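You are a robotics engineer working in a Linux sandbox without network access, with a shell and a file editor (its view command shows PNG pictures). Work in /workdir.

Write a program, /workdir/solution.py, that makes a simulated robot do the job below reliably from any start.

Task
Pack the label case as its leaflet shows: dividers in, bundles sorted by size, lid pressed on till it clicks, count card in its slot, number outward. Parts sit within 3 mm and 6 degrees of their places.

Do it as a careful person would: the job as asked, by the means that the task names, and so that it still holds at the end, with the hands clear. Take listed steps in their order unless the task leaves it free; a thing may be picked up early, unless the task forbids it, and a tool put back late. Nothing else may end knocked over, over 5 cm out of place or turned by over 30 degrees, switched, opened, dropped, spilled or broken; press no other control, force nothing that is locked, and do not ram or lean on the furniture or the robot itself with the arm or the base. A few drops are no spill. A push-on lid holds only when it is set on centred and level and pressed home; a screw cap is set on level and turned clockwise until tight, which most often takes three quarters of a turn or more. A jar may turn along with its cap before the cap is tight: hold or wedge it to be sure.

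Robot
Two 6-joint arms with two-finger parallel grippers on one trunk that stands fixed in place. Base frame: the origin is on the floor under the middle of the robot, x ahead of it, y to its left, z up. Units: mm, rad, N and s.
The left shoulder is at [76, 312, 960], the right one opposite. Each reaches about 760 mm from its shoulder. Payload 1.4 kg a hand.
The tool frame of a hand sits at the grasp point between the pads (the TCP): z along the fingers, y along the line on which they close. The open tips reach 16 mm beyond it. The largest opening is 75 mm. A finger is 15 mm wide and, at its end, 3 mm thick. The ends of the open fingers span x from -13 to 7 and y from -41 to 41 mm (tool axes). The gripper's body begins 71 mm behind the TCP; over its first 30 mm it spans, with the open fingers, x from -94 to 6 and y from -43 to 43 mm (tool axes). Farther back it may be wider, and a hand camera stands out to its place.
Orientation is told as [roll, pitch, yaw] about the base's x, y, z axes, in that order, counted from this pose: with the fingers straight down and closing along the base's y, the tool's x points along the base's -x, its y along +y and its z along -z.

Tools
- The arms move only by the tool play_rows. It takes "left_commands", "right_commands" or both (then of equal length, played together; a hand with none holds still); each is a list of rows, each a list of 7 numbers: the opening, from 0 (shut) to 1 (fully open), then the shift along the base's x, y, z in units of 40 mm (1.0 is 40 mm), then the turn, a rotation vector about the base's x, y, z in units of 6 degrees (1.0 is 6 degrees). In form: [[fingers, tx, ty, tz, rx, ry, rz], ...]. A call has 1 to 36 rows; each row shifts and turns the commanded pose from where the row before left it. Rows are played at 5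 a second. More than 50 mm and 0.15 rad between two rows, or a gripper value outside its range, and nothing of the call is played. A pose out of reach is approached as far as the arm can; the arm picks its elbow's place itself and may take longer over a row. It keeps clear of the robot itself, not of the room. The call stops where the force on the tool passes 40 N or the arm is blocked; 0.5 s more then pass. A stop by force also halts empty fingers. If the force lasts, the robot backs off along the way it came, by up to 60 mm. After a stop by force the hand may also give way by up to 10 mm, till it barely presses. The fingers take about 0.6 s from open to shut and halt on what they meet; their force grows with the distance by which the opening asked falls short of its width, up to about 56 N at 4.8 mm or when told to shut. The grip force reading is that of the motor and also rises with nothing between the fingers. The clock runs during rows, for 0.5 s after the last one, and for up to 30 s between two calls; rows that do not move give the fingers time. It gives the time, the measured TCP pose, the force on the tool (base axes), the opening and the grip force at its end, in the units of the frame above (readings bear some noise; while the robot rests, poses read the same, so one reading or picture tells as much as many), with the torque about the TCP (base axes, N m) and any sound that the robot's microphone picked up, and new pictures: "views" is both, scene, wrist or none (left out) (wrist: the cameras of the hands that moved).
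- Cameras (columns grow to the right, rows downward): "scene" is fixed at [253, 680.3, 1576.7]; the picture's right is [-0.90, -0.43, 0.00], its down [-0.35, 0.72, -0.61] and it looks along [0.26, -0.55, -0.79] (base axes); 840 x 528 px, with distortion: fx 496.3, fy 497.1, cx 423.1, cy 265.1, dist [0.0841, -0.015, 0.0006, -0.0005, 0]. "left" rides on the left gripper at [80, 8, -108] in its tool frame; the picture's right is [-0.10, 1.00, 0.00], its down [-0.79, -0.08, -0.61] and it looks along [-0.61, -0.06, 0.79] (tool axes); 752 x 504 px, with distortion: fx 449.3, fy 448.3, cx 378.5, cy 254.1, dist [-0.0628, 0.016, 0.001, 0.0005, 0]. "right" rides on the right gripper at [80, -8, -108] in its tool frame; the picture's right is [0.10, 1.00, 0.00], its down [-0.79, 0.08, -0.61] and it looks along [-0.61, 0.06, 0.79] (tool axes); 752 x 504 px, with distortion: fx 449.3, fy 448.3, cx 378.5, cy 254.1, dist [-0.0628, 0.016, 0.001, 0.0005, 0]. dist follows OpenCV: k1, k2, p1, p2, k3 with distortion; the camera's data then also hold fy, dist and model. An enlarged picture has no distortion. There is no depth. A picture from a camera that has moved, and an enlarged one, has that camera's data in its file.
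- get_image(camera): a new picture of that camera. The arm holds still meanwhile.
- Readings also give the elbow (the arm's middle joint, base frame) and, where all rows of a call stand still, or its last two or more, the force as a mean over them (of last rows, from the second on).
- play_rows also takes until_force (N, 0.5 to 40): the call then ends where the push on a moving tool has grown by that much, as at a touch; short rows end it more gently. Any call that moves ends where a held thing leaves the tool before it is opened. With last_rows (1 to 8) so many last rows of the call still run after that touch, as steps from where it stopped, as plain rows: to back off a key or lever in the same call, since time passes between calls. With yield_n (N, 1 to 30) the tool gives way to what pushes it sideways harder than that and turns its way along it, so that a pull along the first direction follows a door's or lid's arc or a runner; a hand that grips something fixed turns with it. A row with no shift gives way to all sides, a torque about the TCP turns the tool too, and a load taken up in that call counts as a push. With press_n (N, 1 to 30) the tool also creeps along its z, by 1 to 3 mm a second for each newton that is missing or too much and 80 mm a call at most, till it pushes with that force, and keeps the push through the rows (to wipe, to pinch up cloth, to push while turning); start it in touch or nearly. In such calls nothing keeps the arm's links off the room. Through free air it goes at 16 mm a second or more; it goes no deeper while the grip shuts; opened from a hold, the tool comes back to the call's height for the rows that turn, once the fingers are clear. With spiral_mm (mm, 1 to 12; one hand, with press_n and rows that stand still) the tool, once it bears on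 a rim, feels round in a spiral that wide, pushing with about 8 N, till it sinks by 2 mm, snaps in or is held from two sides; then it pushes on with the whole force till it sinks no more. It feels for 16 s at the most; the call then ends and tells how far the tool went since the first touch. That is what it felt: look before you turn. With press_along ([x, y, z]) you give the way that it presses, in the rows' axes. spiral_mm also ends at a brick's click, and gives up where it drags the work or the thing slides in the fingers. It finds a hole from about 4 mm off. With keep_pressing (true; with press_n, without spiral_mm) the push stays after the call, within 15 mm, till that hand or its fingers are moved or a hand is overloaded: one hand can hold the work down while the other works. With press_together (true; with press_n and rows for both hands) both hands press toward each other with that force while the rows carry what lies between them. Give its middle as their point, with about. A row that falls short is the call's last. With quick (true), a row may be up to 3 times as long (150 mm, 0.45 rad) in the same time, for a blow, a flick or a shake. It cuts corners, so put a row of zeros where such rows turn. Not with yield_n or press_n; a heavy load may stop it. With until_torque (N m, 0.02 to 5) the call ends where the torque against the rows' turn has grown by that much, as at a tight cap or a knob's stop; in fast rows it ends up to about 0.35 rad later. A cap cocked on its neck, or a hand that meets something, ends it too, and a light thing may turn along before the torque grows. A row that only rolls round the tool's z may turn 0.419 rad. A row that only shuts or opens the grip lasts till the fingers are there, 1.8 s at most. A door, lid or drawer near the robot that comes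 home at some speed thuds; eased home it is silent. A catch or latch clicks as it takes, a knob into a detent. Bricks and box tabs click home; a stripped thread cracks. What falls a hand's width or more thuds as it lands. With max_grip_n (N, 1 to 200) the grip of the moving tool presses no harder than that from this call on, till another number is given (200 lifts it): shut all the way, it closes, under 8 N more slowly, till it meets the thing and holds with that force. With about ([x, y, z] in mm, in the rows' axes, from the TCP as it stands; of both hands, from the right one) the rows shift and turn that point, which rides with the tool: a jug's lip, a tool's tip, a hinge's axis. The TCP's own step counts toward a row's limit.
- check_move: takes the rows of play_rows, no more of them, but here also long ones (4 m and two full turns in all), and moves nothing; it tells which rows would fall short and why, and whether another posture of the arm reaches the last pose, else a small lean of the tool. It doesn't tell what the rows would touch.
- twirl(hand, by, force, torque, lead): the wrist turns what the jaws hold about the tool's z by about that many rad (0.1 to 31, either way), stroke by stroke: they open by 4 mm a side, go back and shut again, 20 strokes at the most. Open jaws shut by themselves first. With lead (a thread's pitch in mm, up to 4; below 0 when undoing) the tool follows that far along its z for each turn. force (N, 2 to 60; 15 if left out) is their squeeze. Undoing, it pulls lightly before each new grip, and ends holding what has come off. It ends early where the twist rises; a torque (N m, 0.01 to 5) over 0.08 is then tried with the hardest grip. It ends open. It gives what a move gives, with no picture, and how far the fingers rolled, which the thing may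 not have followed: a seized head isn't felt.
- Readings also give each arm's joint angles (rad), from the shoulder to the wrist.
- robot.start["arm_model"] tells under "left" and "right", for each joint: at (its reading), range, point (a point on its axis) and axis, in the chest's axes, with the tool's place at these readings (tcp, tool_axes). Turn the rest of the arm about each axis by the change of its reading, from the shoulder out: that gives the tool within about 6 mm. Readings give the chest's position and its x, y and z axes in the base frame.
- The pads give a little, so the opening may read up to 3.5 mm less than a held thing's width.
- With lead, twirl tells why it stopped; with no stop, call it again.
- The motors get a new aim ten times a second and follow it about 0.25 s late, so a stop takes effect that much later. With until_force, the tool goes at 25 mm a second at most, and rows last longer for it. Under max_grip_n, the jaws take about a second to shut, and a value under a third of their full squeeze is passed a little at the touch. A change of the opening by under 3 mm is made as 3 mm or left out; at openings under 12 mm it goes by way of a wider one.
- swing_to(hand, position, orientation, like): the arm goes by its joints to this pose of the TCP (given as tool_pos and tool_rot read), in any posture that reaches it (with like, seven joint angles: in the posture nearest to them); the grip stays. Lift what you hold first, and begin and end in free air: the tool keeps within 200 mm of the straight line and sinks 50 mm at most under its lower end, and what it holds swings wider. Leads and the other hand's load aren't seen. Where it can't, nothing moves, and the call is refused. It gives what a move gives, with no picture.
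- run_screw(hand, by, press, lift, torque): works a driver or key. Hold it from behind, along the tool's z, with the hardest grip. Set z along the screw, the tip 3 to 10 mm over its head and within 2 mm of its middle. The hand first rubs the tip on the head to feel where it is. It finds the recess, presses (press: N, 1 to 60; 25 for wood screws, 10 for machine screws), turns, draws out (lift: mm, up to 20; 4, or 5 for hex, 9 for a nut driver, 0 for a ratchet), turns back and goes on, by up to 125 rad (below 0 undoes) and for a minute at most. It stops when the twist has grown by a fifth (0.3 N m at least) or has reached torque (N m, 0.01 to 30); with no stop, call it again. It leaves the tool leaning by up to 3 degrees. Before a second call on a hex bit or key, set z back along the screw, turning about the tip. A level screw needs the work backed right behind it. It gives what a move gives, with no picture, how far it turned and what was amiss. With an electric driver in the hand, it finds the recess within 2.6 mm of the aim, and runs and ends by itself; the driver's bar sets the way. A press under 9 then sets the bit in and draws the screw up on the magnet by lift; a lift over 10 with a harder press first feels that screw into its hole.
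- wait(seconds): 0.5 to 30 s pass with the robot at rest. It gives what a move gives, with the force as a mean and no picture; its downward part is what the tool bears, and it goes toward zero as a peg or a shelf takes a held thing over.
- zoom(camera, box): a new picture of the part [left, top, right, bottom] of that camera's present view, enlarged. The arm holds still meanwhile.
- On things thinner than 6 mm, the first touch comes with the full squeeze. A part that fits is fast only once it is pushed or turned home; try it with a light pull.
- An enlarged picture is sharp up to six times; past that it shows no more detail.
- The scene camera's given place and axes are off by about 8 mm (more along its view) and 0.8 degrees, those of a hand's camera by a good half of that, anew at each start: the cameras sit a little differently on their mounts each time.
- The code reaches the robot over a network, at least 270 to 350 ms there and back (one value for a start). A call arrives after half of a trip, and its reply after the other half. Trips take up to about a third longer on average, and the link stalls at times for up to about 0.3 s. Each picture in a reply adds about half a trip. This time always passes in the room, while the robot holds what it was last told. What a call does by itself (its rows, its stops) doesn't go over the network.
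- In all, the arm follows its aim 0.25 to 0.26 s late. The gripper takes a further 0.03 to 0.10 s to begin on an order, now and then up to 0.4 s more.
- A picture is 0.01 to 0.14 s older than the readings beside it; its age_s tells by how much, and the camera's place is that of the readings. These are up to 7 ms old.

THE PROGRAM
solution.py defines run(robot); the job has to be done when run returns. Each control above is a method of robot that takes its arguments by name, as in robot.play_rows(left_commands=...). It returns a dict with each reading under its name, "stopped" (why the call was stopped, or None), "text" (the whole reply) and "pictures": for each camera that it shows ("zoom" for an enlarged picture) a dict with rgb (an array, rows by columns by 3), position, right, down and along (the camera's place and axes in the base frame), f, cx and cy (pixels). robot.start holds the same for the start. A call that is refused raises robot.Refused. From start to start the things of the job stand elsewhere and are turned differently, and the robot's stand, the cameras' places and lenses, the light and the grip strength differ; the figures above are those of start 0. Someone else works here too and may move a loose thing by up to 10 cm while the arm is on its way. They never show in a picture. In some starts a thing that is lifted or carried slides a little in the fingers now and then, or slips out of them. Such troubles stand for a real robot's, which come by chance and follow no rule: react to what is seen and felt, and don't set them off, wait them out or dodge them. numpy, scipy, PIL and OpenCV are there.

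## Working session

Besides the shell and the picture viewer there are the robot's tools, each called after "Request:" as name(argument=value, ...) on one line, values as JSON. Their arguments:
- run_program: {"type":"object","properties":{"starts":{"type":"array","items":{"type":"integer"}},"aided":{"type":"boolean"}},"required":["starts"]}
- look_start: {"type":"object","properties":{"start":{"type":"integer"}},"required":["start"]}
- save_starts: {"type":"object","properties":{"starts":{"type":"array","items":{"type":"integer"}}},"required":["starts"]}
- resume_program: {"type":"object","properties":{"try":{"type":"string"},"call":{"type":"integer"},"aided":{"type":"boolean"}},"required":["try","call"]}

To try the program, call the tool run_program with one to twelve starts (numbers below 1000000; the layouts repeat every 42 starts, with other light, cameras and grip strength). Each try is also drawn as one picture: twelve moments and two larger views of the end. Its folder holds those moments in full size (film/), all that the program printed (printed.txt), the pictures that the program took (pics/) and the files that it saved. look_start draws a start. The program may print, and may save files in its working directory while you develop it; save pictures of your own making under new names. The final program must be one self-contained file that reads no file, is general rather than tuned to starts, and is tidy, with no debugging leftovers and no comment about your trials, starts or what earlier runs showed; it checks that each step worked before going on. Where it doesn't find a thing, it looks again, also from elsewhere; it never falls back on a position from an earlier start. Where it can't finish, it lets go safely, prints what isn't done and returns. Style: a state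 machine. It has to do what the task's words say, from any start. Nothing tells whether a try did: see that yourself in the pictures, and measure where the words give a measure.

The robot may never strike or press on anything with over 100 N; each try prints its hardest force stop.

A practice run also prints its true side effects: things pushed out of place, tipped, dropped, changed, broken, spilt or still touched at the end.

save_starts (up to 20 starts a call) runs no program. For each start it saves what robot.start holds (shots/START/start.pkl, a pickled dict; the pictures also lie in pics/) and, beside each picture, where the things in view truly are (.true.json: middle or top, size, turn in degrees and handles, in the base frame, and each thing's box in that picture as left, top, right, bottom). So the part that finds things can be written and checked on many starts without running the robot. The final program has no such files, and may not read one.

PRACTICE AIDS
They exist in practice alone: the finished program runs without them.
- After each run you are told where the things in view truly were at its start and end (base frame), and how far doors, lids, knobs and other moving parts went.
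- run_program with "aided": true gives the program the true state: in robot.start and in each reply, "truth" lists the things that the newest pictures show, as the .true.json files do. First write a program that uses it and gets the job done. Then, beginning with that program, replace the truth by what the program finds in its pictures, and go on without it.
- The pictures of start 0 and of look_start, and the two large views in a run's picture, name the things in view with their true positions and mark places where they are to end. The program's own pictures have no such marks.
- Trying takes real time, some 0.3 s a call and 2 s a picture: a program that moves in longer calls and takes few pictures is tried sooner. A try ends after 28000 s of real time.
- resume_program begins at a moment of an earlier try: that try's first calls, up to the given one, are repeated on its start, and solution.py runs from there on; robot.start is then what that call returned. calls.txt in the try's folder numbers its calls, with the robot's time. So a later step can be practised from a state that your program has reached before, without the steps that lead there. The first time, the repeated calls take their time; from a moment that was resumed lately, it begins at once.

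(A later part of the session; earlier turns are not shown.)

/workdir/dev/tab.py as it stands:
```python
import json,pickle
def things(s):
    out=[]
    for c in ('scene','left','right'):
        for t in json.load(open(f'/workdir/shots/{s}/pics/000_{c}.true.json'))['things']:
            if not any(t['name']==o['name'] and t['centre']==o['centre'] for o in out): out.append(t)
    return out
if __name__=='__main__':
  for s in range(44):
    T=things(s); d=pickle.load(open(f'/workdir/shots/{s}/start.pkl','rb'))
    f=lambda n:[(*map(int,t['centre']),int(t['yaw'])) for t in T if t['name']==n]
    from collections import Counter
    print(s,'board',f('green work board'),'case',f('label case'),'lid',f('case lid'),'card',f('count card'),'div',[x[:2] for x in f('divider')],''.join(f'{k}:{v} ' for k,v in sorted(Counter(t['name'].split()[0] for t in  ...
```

Request:
run_program(starts=[2,41], aided=true)

```text
start 2: the program ran to its end; ended at 3 s after 6 calls; force stops 0; side effects: none; picture: runs/005_start2/film.png
truly, at the start (base frame, mm): divider middle [650.0, 145.0, 753.0], turned 0.0 degrees; divider middle [595.0, 145.0, 753.0], turned 0.0 degrees; xxl label bundle middle [374.0, 145.0, 752.0], turned -111.0 degrees; xxxl label bundle middle [475.0, 106.0, 752.0], turned 75.0 degrees; xl label bundle middle [376.0, 11.0, 752.0], turned 166.0 degrees; xxxl label bundle middle [423.0, -71.0, 752.0], turned -119.0 degrees; xxxl label bundle middle [371.0, -205.0, 752.0], turned 7.0 degrees; xxl label bundle middle [435.0, -262.0, 752.0], turned -168.0 degrees; xl label bundle middle [381.0, -408.0, 752.0], turned -102.0 degrees; xxxl label bundle middle [493.0, -312.0, 752.0], turned -142.0 degrees; xxl label bundle middle [560.0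, -304.0, 752.0], turned 26.0 degrees; count card middle [540.0, 145.0, 760.0], turned -90.0 degrees; case lid middle [500.0, -100.0, 764.0], turned -90.0 degrees; l label bundle middle [408.0, -135.0, 752.0], turned -94.0 degrees; green work board middle [535.0, -100.0, 740.0], turned -90.0 degrees; square mast middle [647.0, 560.0, 840.0], turned -90.0 degrees
truly, at the end (base frame, mm): divider middle [650.0, 145.0, 753.0], turned 0.0 degrees; divider middle [595.0, 145.0, 753.0], turned 0.0 degrees; xxl label bundle middle [374.0, 145.0, 752.0], turned -111.0 degrees; xxxl label bundle middle [475.0, 106.0, 752.0], turned 75.0 degrees; xl label bundle middle [376.0, 11.0, 752.0], turned 166.0 degrees; xxxl label bundle middle [423.0, -71.0, 752.0], turned -119.0 degrees; xxxl label bundle middle [371.0, -205.0, 752.0], turned 7.0 degrees; xxl label bundle middle [435.0, -262.0, 752.0], turned -168.0 degrees; xl label bundle middle [381.0, -408.0, 752.0], turned -102.0 degrees; xxxl label bundle middle [493.0, -312.0, 752.0], turned -142.0 degrees; xxl label bundle middle [560.0, -304.0, 752.0], turned 26.0 degrees; count card middle [540.0, 145.0, 760.0], turned -90.0 degrees; case lid middle [500.0, -100.0, 764.0], turned -90.0 degrees; l label bundle middle [408.0, -135.0, 752.0], turned -94.0 degrees; green work board middle [535.0, -100.0, 740.0], turned -90.0 degrees; square mast middle [647.0, 560.0, 840.0], turned -90.0 degrees
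[0, np.float64(71.31278293953376), np.float64(319.54321090882536), np.float64(316.73317204157155)] 2.17 times; it has an f, cx and cy of its own (526, 840, 3)
[np.float64(300.4300624763918), np.float64(175.35459804981284), np.float64(498.00119648778167), np.float64(323.5329485583552)] 3.56 times; it has an f, cx and cy of its own (526, 840, 3)
[np.float64(314.42370917090096), np.float64(244.6105274402099), np.float64(410.96606705415735), np.float64(317.0172958526522)] 7.22 times; it has an f, cx and cy of its own (526, 840, 3)
[np.float64(388.27310430499983), np.float64(186.6842416404025), np.float64(477.9343397423298), np.float64(253.9301682184)] 7.86 times; it has an f, cx and cy of its own (526, 840, 3)
[np.float64(241.4742566246311), np.float64(303.00055560608644), np.float64(358.7808291098352), np.float64(390.98048496998956)] 6.07 times; it has an f, cx and cy of its own (526, 840, 3)
[np.float64(346.35465500307964), np.float64(201.3763034476992), np.float64(553.948421357671), np.float64(357.0716282136427)] 3.38 times; it has an f, cx and cy of its own (526, 840, 3)

start 41: the program ran to its end; ended at 3 s after 6 calls; force stops 0; side effects: none; picture: runs/005_start41/film.png
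truly, at the start (base frame, mm): divider middle [550.0, 195.0, 753.0], turned 0.0 degrees; divider middle [495.0, 195.0, 753.0], turned 0.0 degrees; xxl label bundle middle [260.0, 229.0, 749.0], turned -78.0 degrees; xxxl label bundle middle [331.0, 118.0, 752.0], turned -97.0 degrees; xl label bundle middle [293.0, 40.0, 752.0], turned -23.0 degrees; xxxl label bundle middle [302.0, -15.0, 752.0], turned -95.0 degrees; xxxl label bundle middle [313.0, -141.0, 752.0], turned 146.0 degrees; xxl label bundle middle [296.0, -234.0, 752.0], turned 158.0 degrees; xl label bundle middle [354.0, -365.0, 752.0], turned 175.0 degrees; xxxl label bundle middle [384.0, -284.0, 752.0], turned -54.0 degrees; xxl label bundle middle [467.0, -305.0, 752.0], turned -132.0 degrees; count card middle [440.0, 195.0, 760.0], turned -90.0 degrees; case lid middle [400.0, -50.0, 764.0], turned -90.0 degrees; l label bundle middle [308.0, -85.0, 752.0], turned -94.0 degrees; green work board middle [435.0, -50.0, 740.0], turned -90.0 degrees; label case middle [513.0, -50.0, 748.0], turned -90.0 degrees
truly, at the end (base frame, mm): divider middle [550.0, 195.0, 753.0], turned 0.0 degrees; divider middle [495.0, 195.0, 753.0], turned 0.0 degrees; xxl label bundle middle [260.0, 229.0, 749.0], turned -78.0 degrees; xxxl label bundle middle [331.0, 118.0, 752.0], turned -97.0 degrees; xl label bundle middle [293.0, 40.0, 752.0], turned -23.0 degrees; xxxl label bundle middle [302.0, -15.0, 752.0], turned -95.0 degrees; xxxl label bundle middle [313.0, -141.0, 752.0], turned 146.0 degrees; xxl label bundle middle [296.0, -234.0, 752.0], turned 158.0 degrees; xl label bundle middle [354.0, -365.0, 752.0], turned 175.0 degrees; xxxl label bundle middle [384.0, -284.0, 752.0], turned -54.0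 degrees; xxl label bundle middle [467.0, -305.0, 752.0], turned -132.0 degrees; count card middle [440.0, 195.0, 760.0], turned -90.0 degrees; case lid middle [400.0, -50.0, 764.0], turned -90.0 degrees; l label bundle middle [308.0, -85.0, 752.0], turned -94.0 degrees; green work board middle [435.0, -50.0, 740.0], turned -90.0 degrees; label case middle [513.0, -50.0, 748.0], turned -90.0 degrees
[np.float64(448.0119741718711), np.float64(66.08281072466394), np.float64(729.4526955798701), np.float64(277.1633517806633)] 2.51 times; it has an f, cx and cy of its own (526, 840, 3)
[np.float64(370.0695485024208), np.float64(223.60861119931954), np.float64(595.6608878034359), np.float64(392.8021156750809)] 3.12 times; it has an f, cx and cy of its own (526, 840, 3)
[np.float64(413.9150477719576), np.float64(246.80252405448326), np.float64(512.6103623285995), np.float64(320.8240099719647)] 7.12 times; it has an f, cx and cy of its own (526, 840, 3)
[np.float64(448.3162027264171), np.float64(293.5883291719309), np.float64(563.163916511253), np.float64(379.7241145105578)] 6.14 times; it has an f, cx and cy of its own (526, 840, 3)
[np.float64(376.079276484334), np.float64(211.73904504329917), np.float64(475.5392654929598), np.float64(286.33403679976857)] 7.02 times; it has an f, cx and cy of its own (526, 840, 3)
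[np.float64(293.83899676401495), np.float64(223.2350930103986), np.float64(526.8673600828455), np.float64(398.0063654995215)] 3.02 times; it has an f, cx and cy of its own (526, 840, 3)
```

```bash
cd /workdir && ls -R runs/005_start2; cat runs/005_start2/calls.txt; cat runs/005_start2/pics/001*.json | head -c 1500
```

```text
runs/005_start2:
calls.txt
film
film.png
pics
printed.txt
solution.py

runs/005_start2/film:
00_0s.png
01_0s.png
02_0s.png
03_0s.png
04_0s.png
05_0s.png
06_3s.png
07_3s.png
08_3s.png
09_3s.png
10_3s.png
11_3s.png

runs/005_start2/pics:
000_left.json
000_left.png
000_right.json
000_right.png
000_scene.json
000_scene.png
001_zoom.json
001_zoom.png
002_zoom.json
002_zoom.png
003_zoom.json
003_zoom.png
004_zoom.json
004_zoom.png
005_zoom.json
005_zoom.png
006_zoom.json
006_zoom.png
1 0.2 s zoom
2 0.6 s zoom
3 1.1 s zoom
4 1.5 s zoom
5 1.9 s zoom
6 2.4 s zoom
{"position": [91.6, 438.9, 1630.9], "right": [-0.7557, -0.6549, 0.0], "down": [-0.5092, 0.5876, -0.6289], "along": [0.4119, -0.4752, -0.7775], "f": 1456.1, "cx": 910.7, "cy": 416.1, "age_s": 0.05}
```

View /workdir/runs/005_start2/film.png

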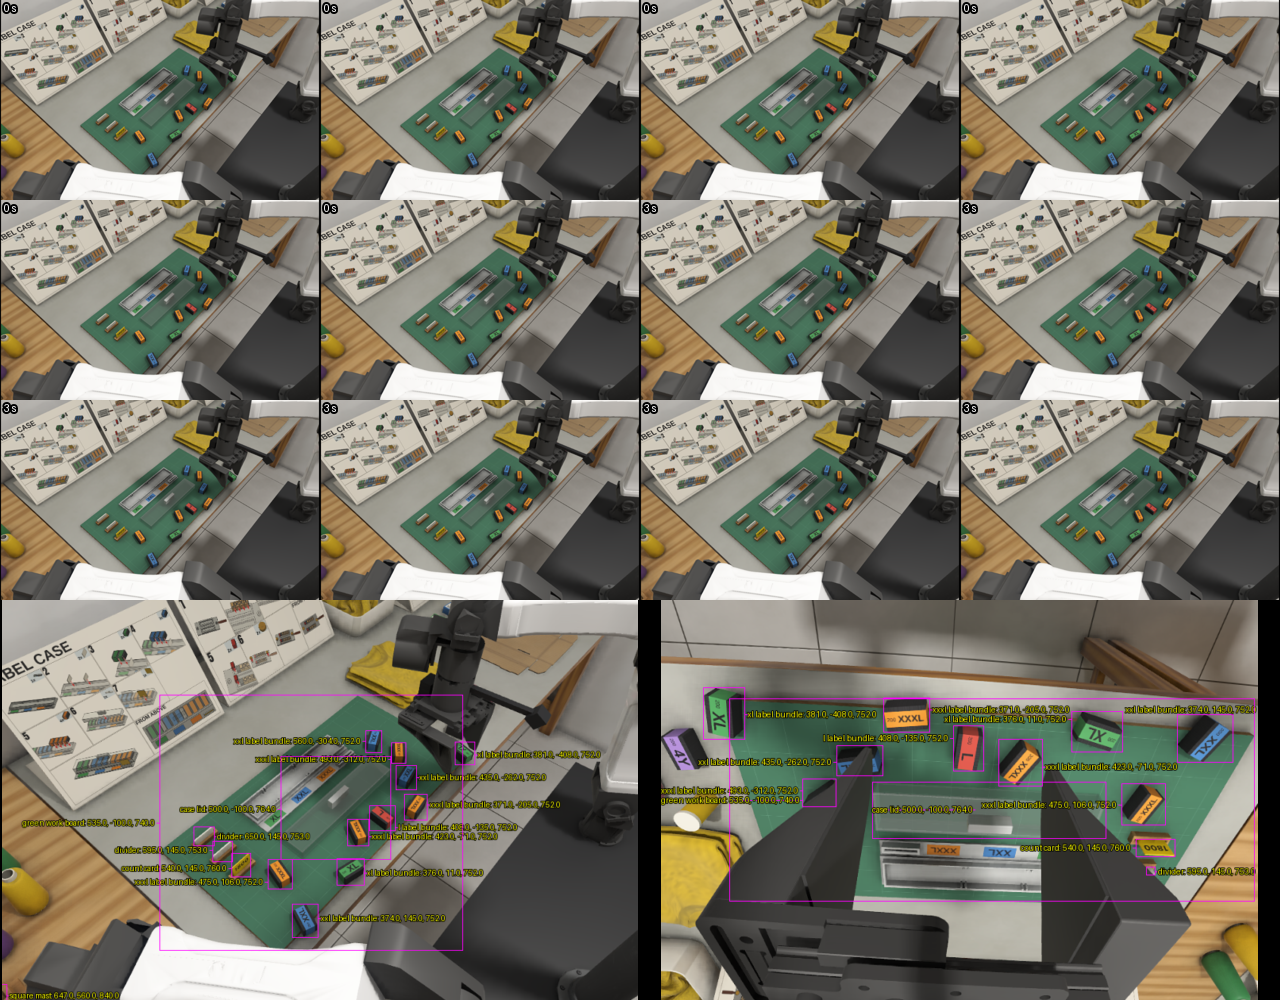

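View /workdir/runs/005_start2/pics/001_zoom.png

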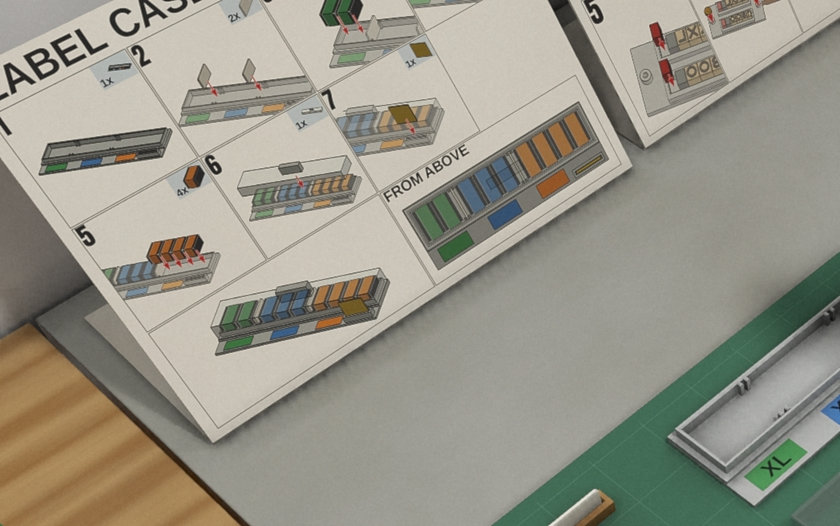

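```bash
cd /workdir && cat > dev/mont.py <<'E'
import sys,cv2,numpy as np
def mont(files,cols,out,scale=1.0):
    ims=[cv2.imread(f) if isinstance(f,str) else f for f in files]
    ims=[cv2.resize(i,None,fx=scale,fy=scale,interpolation=cv2.INTER_AREA) if scale!=1 else i for i in ims]
    h=max(i.shape[0] for i in ims); w=max(i.shape[1] for i in ims)
    rows=(len(ims)+cols-1)//cols
    M=np.zeros((rows*h,cols*w,3),np.uint8)
    for k,i in enumerate(ims): M[k//cols*h:k//cols*h+i.shape[0],k%cols*w:k%cols*w+i.shape[1]]=i
    cv2.imwrite(out,M)
if __name__=='__main__':
    mont(sys.argv[4:],int(sys.argv[2]),sys.argv[1],float(sys.argv[3]))
E
python3 dev/mont.py pics/m.png 2 1 runs/005_start2/pics/00[345]_zoom.png runs/005_start41/pics/00[345]_zoom.png
```

```text
(no output)
```

View /workdir/pics/m.png

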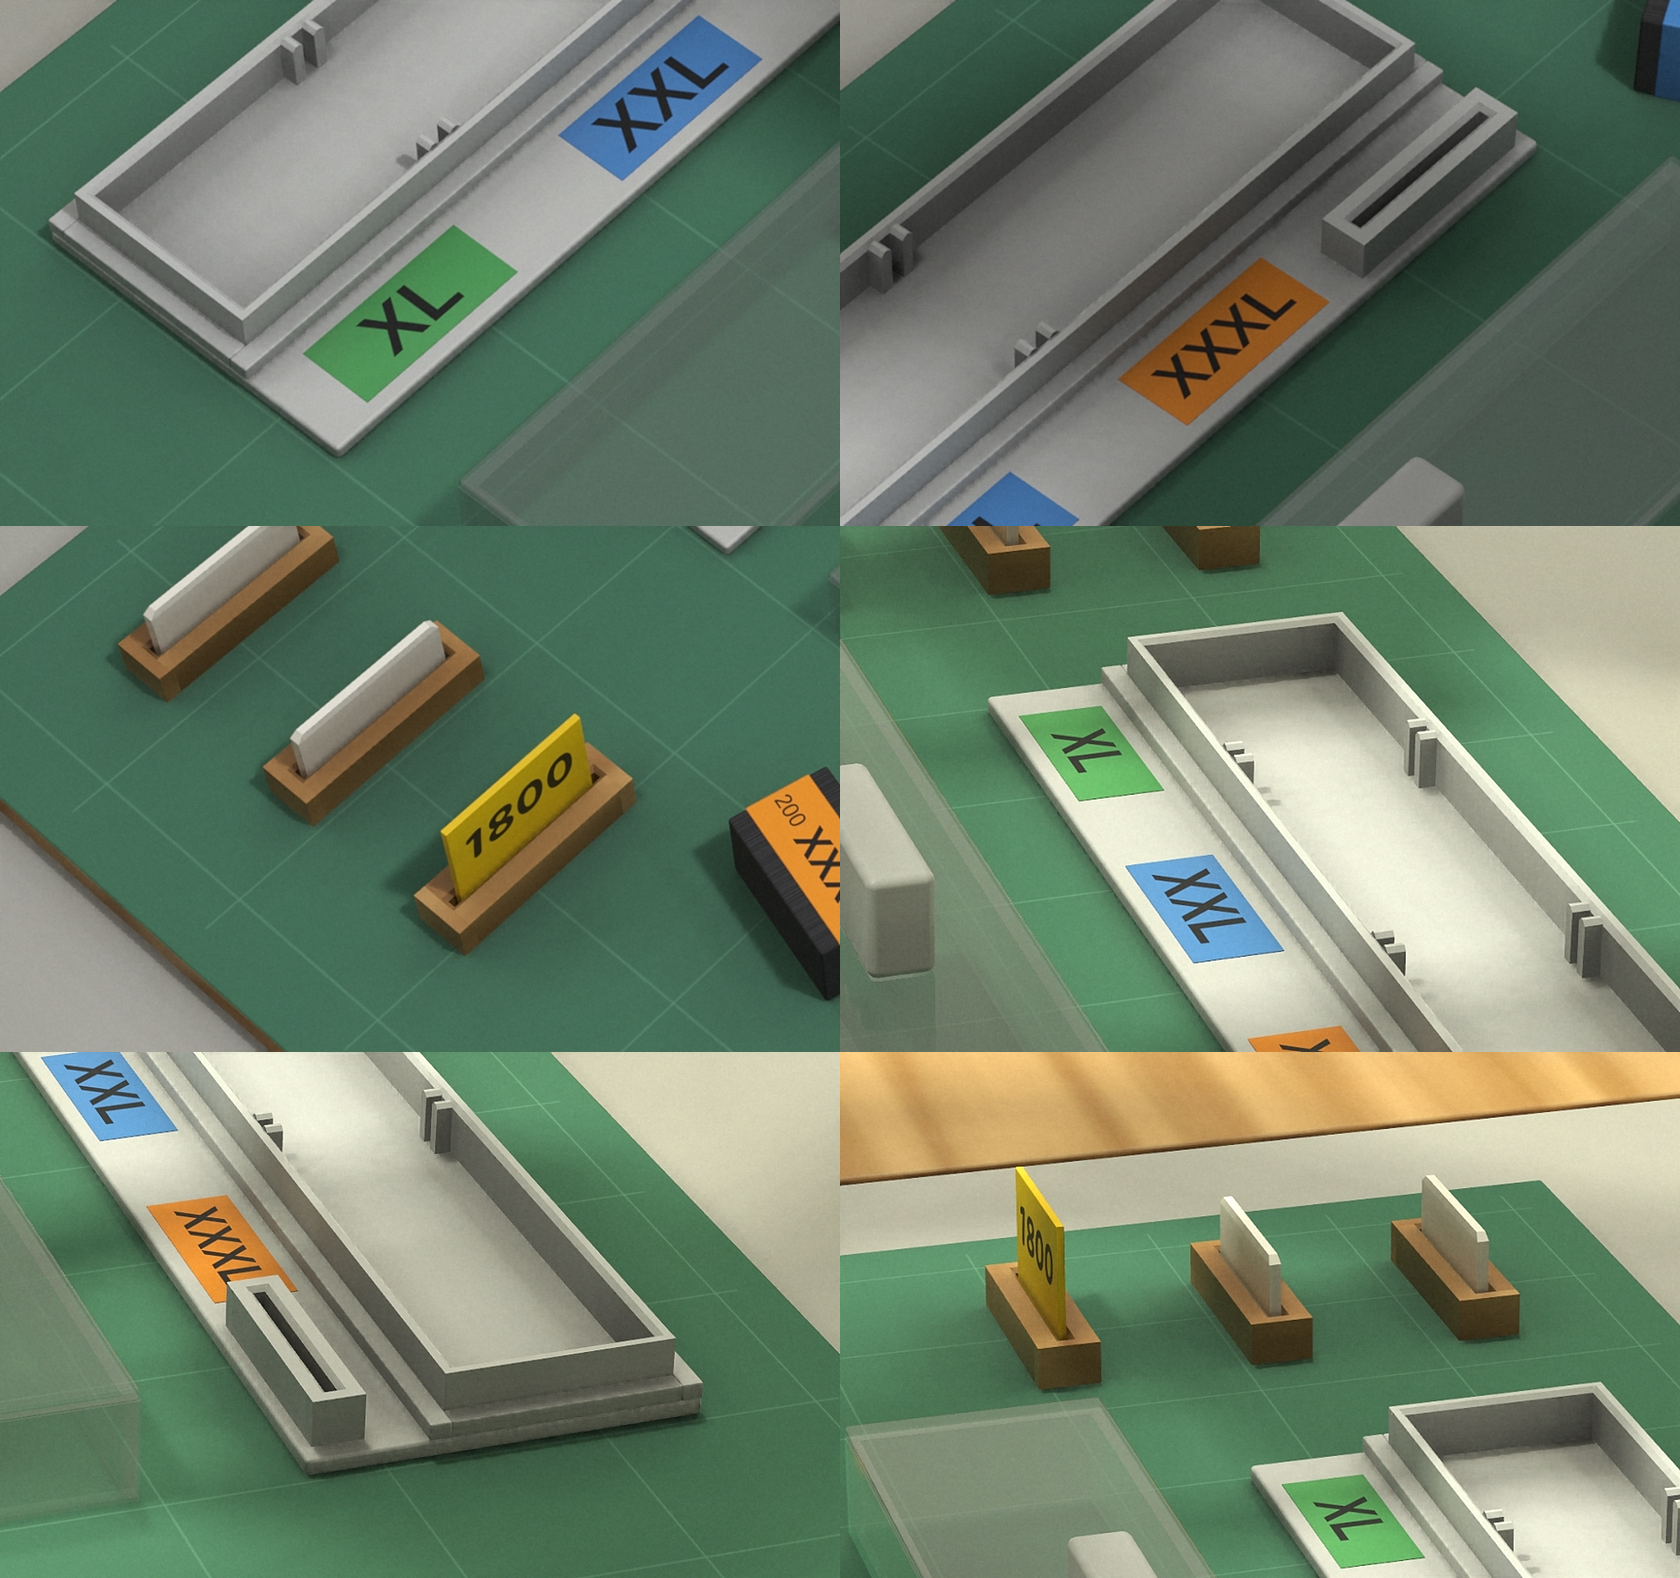

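```bash
cd /workdir && cat > solution.py <<'E'
import numpy as np, cv2, os
def proj(p,X):
    d=np.array(X,float)-p['position']; z=d@p['along']
    x,y=d@p['right']/z,d@p['down']/z; r=x*x+y*y; k=p['dist']; s=1+k[0]*r+k[1]*r*r
    return np.array([p['f']*x*s+p['cx'],p['fy']*y*s+p['cy']]),z
def run(robot):
    print(os.getcwd())
    st=robot.start; p=st['pictures']['scene']
    b=[t for t in st['truth'] if t['name']=='count card'][0]['centre']
    b=np.array([b[0]-5,b[1]-245,740.])
    for X,w in (((370,240,130),260),((335,115,40),90),((335,310,40),90),((365,160,130),110),((365,300,130),110),((400,140,220),110),((400,300,220),110),((0,0,0),330),((78,0,8),150),((78,90,8),80),((78,-90,8),80),((60,245,10),90),((-35,0,20),150),((-35,90,20),80),((-35,-90,20),80),((-127,-35,12),80)):
        u,z=proj(p,b+X); r=max(70,w*p['f']/z*1.25)
        u=np.clip(u,[r,r*.628],[840-r,528-r*.628])
        box=[max(0,u[0]-r),max(0,u[1]-r*.628),min(840,u[0]+r),min(528,u[1]+r*.628)]
        o=robot.zoom(camera='scene',box=[int(v) for v in box])
E
```

```text
(no output)
```

Request:
run_program(starts=[12,2], aided=true)

```text
start 12: the program ran to its end; ended at 8 s after 16 calls; force stops 0; side effects: none; picture: runs/006_start12/film.png
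truly, at the start (base frame, mm): divider middle [700.0, 295.0, 753.0], turned 0.0 degrees; divider middle [645.0, 295.0, 753.0], turned 0.0 degrees; xxl label bundle middle [438.0, 330.0, 752.0], turned -44.0 degrees; xxxl label bundle middle [482.0, 222.0, 752.0], turned -77.0 degrees; xl label bundle middle [422.0, 157.0, 752.0], turned 127.0 degrees; xxxl label bundle middle [452.0, 85.0, 752.0], turned -95.0 degrees; xxxl label bundle middle [414.0, -54.0, 751.0], turned -68.0 degrees; xxl label bundle middle [395.0, -106.0, 744.0], turned -26.0 degrees; xl label bundle middle [434.0, -182.0, 752.0], turned -118.0 degrees; xxxl label bundle middle [536.0, -208.0, 752.0], turned 2.0 degrees; xxl label bundle middle [626.0, -183.0, 752.0], turned 146.0 degrees; count card middle [590.0, 295.0, 760.0], turned -90.0 degrees; case lid middle [558.0, 97.0, 764.0], turned 92.0 degrees; spare label bundle middle [485.0, -328.0, 742.0], turned -84.0 degrees; small square tray middle [520.0, -440.0, 741.0], turned -90.0 degrees; thread reel middle [565.0, -330.0, 757.0], turned 90.0 degrees
truly, at the end (base frame, mm): divider middle [700.0, 295.0, 753.0], turned 0.0 degrees; divider middle [645.0, 295.0, 753.0], turned 0.0 degrees; xxl label bundle middle [438.0, 330.0, 752.0], turned -44.0 degrees; xxxl label bundle middle [482.0, 222.0, 752.0], turned -77.0 degrees; xl label bundle middle [422.0, 157.0, 752.0], turned 127.0 degrees; xxxl label bundle middle [452.0, 85.0, 752.0], turned -95.0 degrees; xxxl label bundle middle [414.0, -54.0, 751.0], turned -68.0 degrees; xxl label bundle middle [395.0, -106.0, 744.0], turned -26.0 degrees; xl label bundle middle [434.0, -182.0, 752.0], turned -118.0 degrees; xxxl label bundle middle [536.0, -208.0, 752.0], turned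 2.0 degrees; xxl label bundle middle [626.0, -183.0, 752.0], turned 146.0 degrees; count card middle [590.0, 295.0, 760.0], turned -90.0 degrees; case lid middle [558.0, 97.0, 764.0], turned 92.0 degrees; spare label bundle middle [485.0, -328.0, 742.0], turned -84.0 degrees; small square tray middle [520.0, -440.0, 741.0], turned -90.0 degrees; thread reel middle [565.0, -330.0, 757.0], turned 90.0 degrees
/workdir/runs/006_start12

start 2: the program ran to its end; ended at 7 s after 16 calls; force stops 0; side effects: none; picture: runs/006_start2/film.png
truly, at the start (base frame, mm): divider middle [650.0, 145.0, 753.0], turned 0.0 degrees; divider middle [595.0, 145.0, 753.0], turned 0.0 degrees; xxl label bundle middle [374.0, 145.0, 752.0], turned -111.0 degrees; xxxl label bundle middle [475.0, 106.0, 752.0], turned 75.0 degrees; xl label bundle middle [376.0, 11.0, 752.0], turned 166.0 degrees; xxxl label bundle middle [423.0, -71.0, 752.0], turned -119.0 degrees; xxxl label bundle middle [371.0, -205.0, 752.0], turned 7.0 degrees; xxl label bundle middle [435.0, -262.0, 752.0], turned -168.0 degrees; xl label bundle middle [381.0, -408.0, 752.0], turned -102.0 degrees; xxxl label bundle middle [493.0, -312.0, 752.0], turned -142.0 degrees; xxl label bundle middle [560.0, -304.0, 752.0], turned 26.0 degrees; count card middle [540.0, 145.0, 760.0], turned -90.0 degrees; case lid middle [500.0, -100.0, 764.0], turned -90.0 degrees; l label bundle middle [408.0, -135.0, 752.0], turned -94.0 degrees; green work board middle [535.0, -100.0, 740.0], turned -90.0 degrees; square mast middle [647.0, 560.0, 840.0], turned -90.0 degrees
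truly, at the end (base frame, mm): divider middle [650.0, 145.0, 753.0], turned 0.0 degrees; divider middle [595.0, 145.0, 753.0], turned 0.0 degrees; xxl label bundle middle [374.0, 145.0, 752.0], turned -111.0 degrees; xxxl label bundle middle [475.0, 106.0, 752.0], turned 75.0 degrees; xl label bundle middle [376.0, 11.0, 752.0], turned 166.0 degrees; xxxl label bundle middle [423.0, -71.0, 752.0], turned -119.0 degrees; xxxl label bundle middle [371.0, -205.0, 752.0], turned 7.0 degrees; xxl label bundle middle [435.0, -262.0, 752.0], turned -168.0 degrees; xl label bundle middle [381.0, -408.0, 752.0], turned -102.0 degrees; xxxl label bundle middle [493.0, -312.0, 752.0], turned -142.0 degrees; xxl label bundle middle [560.0, -304.0, 752.0], turned 26.0 degrees; count card middle [540.0, 145.0, 760.0], turned -90.0 degrees; case lid middle [500.0, -100.0, 764.0], turned -90.0 degrees; l label bundle middle [408.0, -135.0, 752.0], turned -94.0 degrees; green work board middle [535.0, -100.0, 740.0], turned -90.0 degrees; square mast middle [647.0, 560.0, 840.0], turned -90.0 degrees
/workdir/runs/006_start2
```

```bash
cd /workdir && python3 dev/mont.py pics/m.png 2 1 runs/006_start12/pics/00[2458]_zoom.png runs/006_start2/pics/00[26]_zoom.png
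```

```text
(no output)
```

View /workdir/pics/m.png

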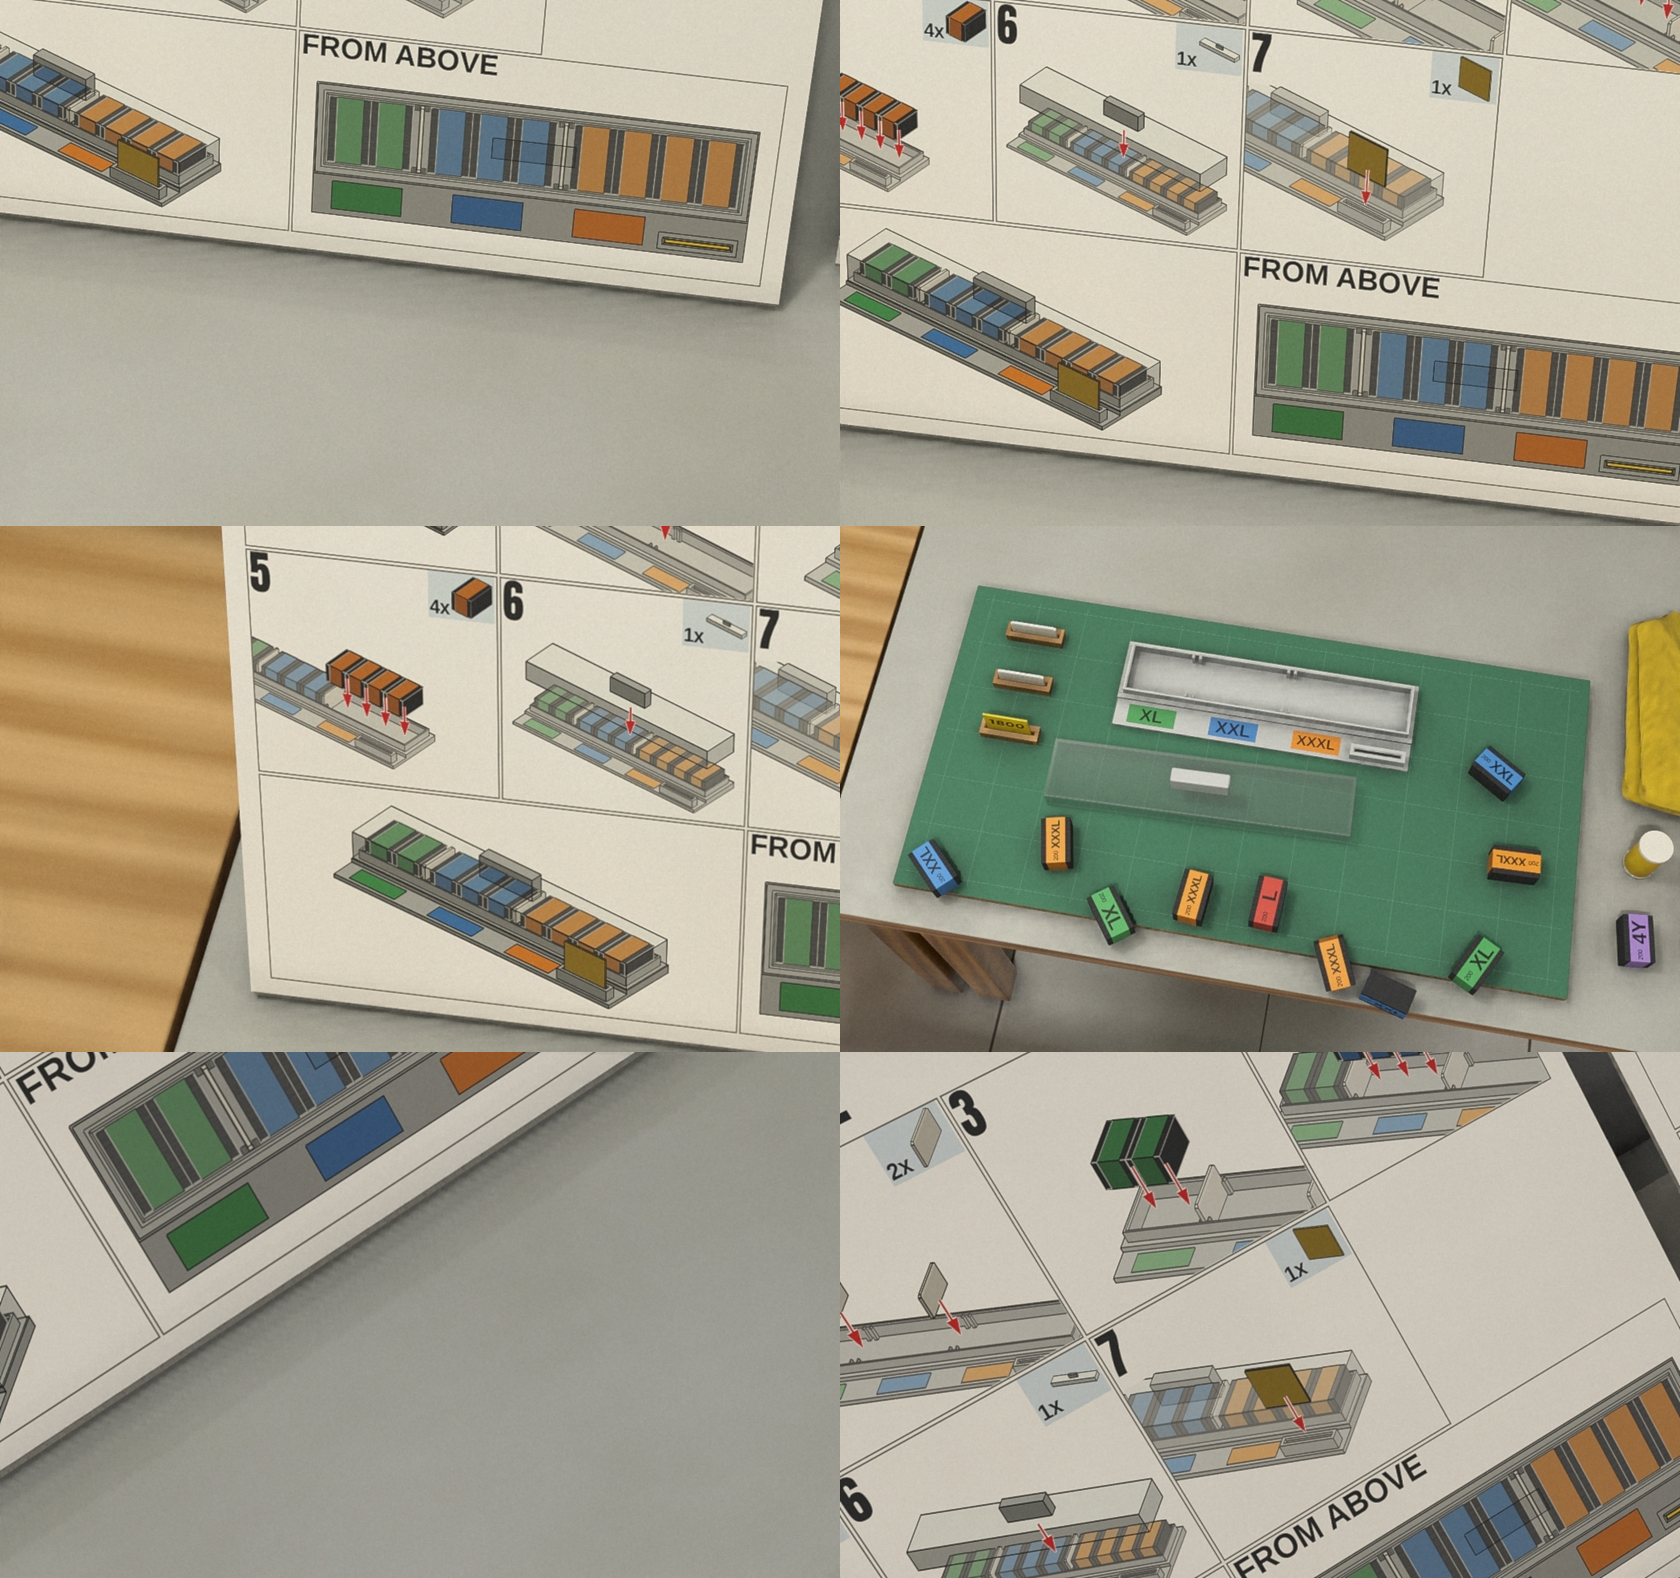

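```bash
cd /workdir && python3 -c "
import sys; sys.path.insert(0,'dev')
from tab import *
import numpy as np, cv2
ims=[]
for s in range(42):
    T=things(s); c=[t for t in T if t['name']=='count card'][0]['centre']; b=np.array([c[0]-5,c[1]-245])
    im=np.full((215,330,3),255,np.uint8)
    def P(x,y): return (int((150-y*.42)*16),int((85-x*.42)*16))
    def box(x,y,a,w,l,col,th=-1):
        a=np.radians(a); R=np.array([[np.cos(a),-np.sin(a)],[np.sin(a),np.cos(a)]])
        pts=np.array([P(*(np.array([x,y])+R@[i*w/2,j*l/2])) for i,j in((1,1),(1,-1),(-1,-1),(-1,1))])
        cv2.fillPoly(im,[pts],col,cv2.LINE_AA,4) if th<0 else cv2.polylines(im,[pts],True,col,1,cv2.LINE_AA,4)
    box(0,0,0,330,640,(0,100,0),1); box(78,0,0,91,297,(150,150,150))
    for t in T:
        n=t['name']; x,y=t['centre'][0]-b[0],t['centre'][1]-b[1]
        col={'xl':(0,200,0),'xxl':(255,100,0),'xxxl':(0,150,255),'l':(0,0,255),'spare':(200,0,200)}.get(n.split()[0],(90,90,90))
        if 'bundle' in n:
            box(x,y,t['yaw'],20,45,col)
            if (t['tilt'] or t['centre'][2]!=752) and 'spare' not in n: print(s,n,x,y,t['centre'][2],t['yaw'],t['tilt'],t['foot_top_z'])
        elif n in('divider','count card','case lid','thread reel','small square tray'): box(x,y,t['yaw'],*t['size'][:2],col,1)
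    cv2.putText(im,f'{s} {b}',(5,12),0,.4,(0,0,0)); ims.append(im)
from mont import mont
mont(ims,6,'pics/lay.png')
"
```

```text
6 xl label bundle -181.0 118.0 748.0 30.0 26 [729.0, 767.0]
7 xl label bundle -191.0 69.0 744.0 27.0 90 [730.0, 758.0]
7 xxxl label bundle -179.0 -80.0 748.0 94.0 18 [730.0, 767.0]
9 xxl label bundle -176.0 -173.0 749.0 -93.0 20 [730.0, 768.0]
10 xl label bundle -176.0 83.0 749.0 -84.0 20 [730.0, 768.0]
11 xl label bundle -192.0 -255.0 744.0 164.0 90 [730.0, 758.0]
12 xxxl label bundle -171.0 -104.0 751.0 -68.0 22 [729.0, 772.0]
12 xxl label bundle -190.0 -156.0 744.0 -26.0 90 [730.0, 758.0]
13 xl label bundle -177.0 89.0 749.0 82.0 18 [730.0, 768.0]
17 xxl label bundle -171.0 -188.0 751.0 70.0 22 [730.0, 772.0]
17 xl label bundle -87.0 -347.0 744.0 -65.0 90 [730.0, 758.0]
18 xl label bundle -187.0 124.0 744.0 -6.0 90 [730.0, 758.0]
18 xxxl label bundle -170.0 -94.0 751.0 98.0 25 [730.0, 772.0]
19 xl label bundle -173.0 96.0 750.0 135.0 20 [730.0, 770.0]
21 xxxl label bundle -190.0 44.0 744.0 -15.0 90 [730.0, 758.0]
21 xl label bundle -184.0 -302.0 747.0 18.0 28 [730.0, 764.0]
23 xl label bundle -174.0 -333.0 748.0 -57.0 18 [730.0, 766.0]
24 xxxl label bundle -172.0 25.0 750.0 94.0 24 [730.0, 771.0]
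24 xl label bundle -183.0 -260.0 746.0 -11.0 25 [730.0, 763.0]
25 xxl label bundle -185.0 266.0 746.0 163.0 26 [730.0, 763.0]
25 xl label bundle -68.0 -343.0 744.0 100.0 90 [730.0, 758.0]
27 xxl label bundle -173.0 -165.0 750.0 137.0 21 [729.0, 770.0]
29 xxxl label bundle -174.0 172.0 750.0 -99.0 21 [730.0, 769.0]
30 xxxl label bundle -176.0 49.0 749.0 118.0 18 [730.0, 769.0]
31 xxxl label bundle -178.0 32.0 748.0 -83.0 18 [730.0, 767.0]
32 xxl label bundle -173.0 273.0 750.0 121.0 20 [730.0, 770.0]
34 xl label bundle -177.0 -262.0 749.0 -73.0 18 [730.0, 768.0]
36 xxl label bundle -172.0 273.0 750.0 -143.0 23 [729.0, 770.0]
37 xxxl label bundle -176.0 161.0 749.0 43.0 18 [730.0, 768.0]
38 xxxl label bundle -179.0 174.0 748.0 87.0 18 [730.0, 767.0]
38 xl label bundle -176.0 120.0 749.0 -29.0 20 [730.0, 768.0]
38 xl label bundle -170.0 -312.0 751.0 -75.0 24 [729.0, 772.0]
40 xxxl label bundle -173.0 -143.0 750.0 -75.0 20 [730.0, 770.0]
41 xxl label bundle -175.0 279.0 749.0 -78.0 19 [730.0, 769.0]
```

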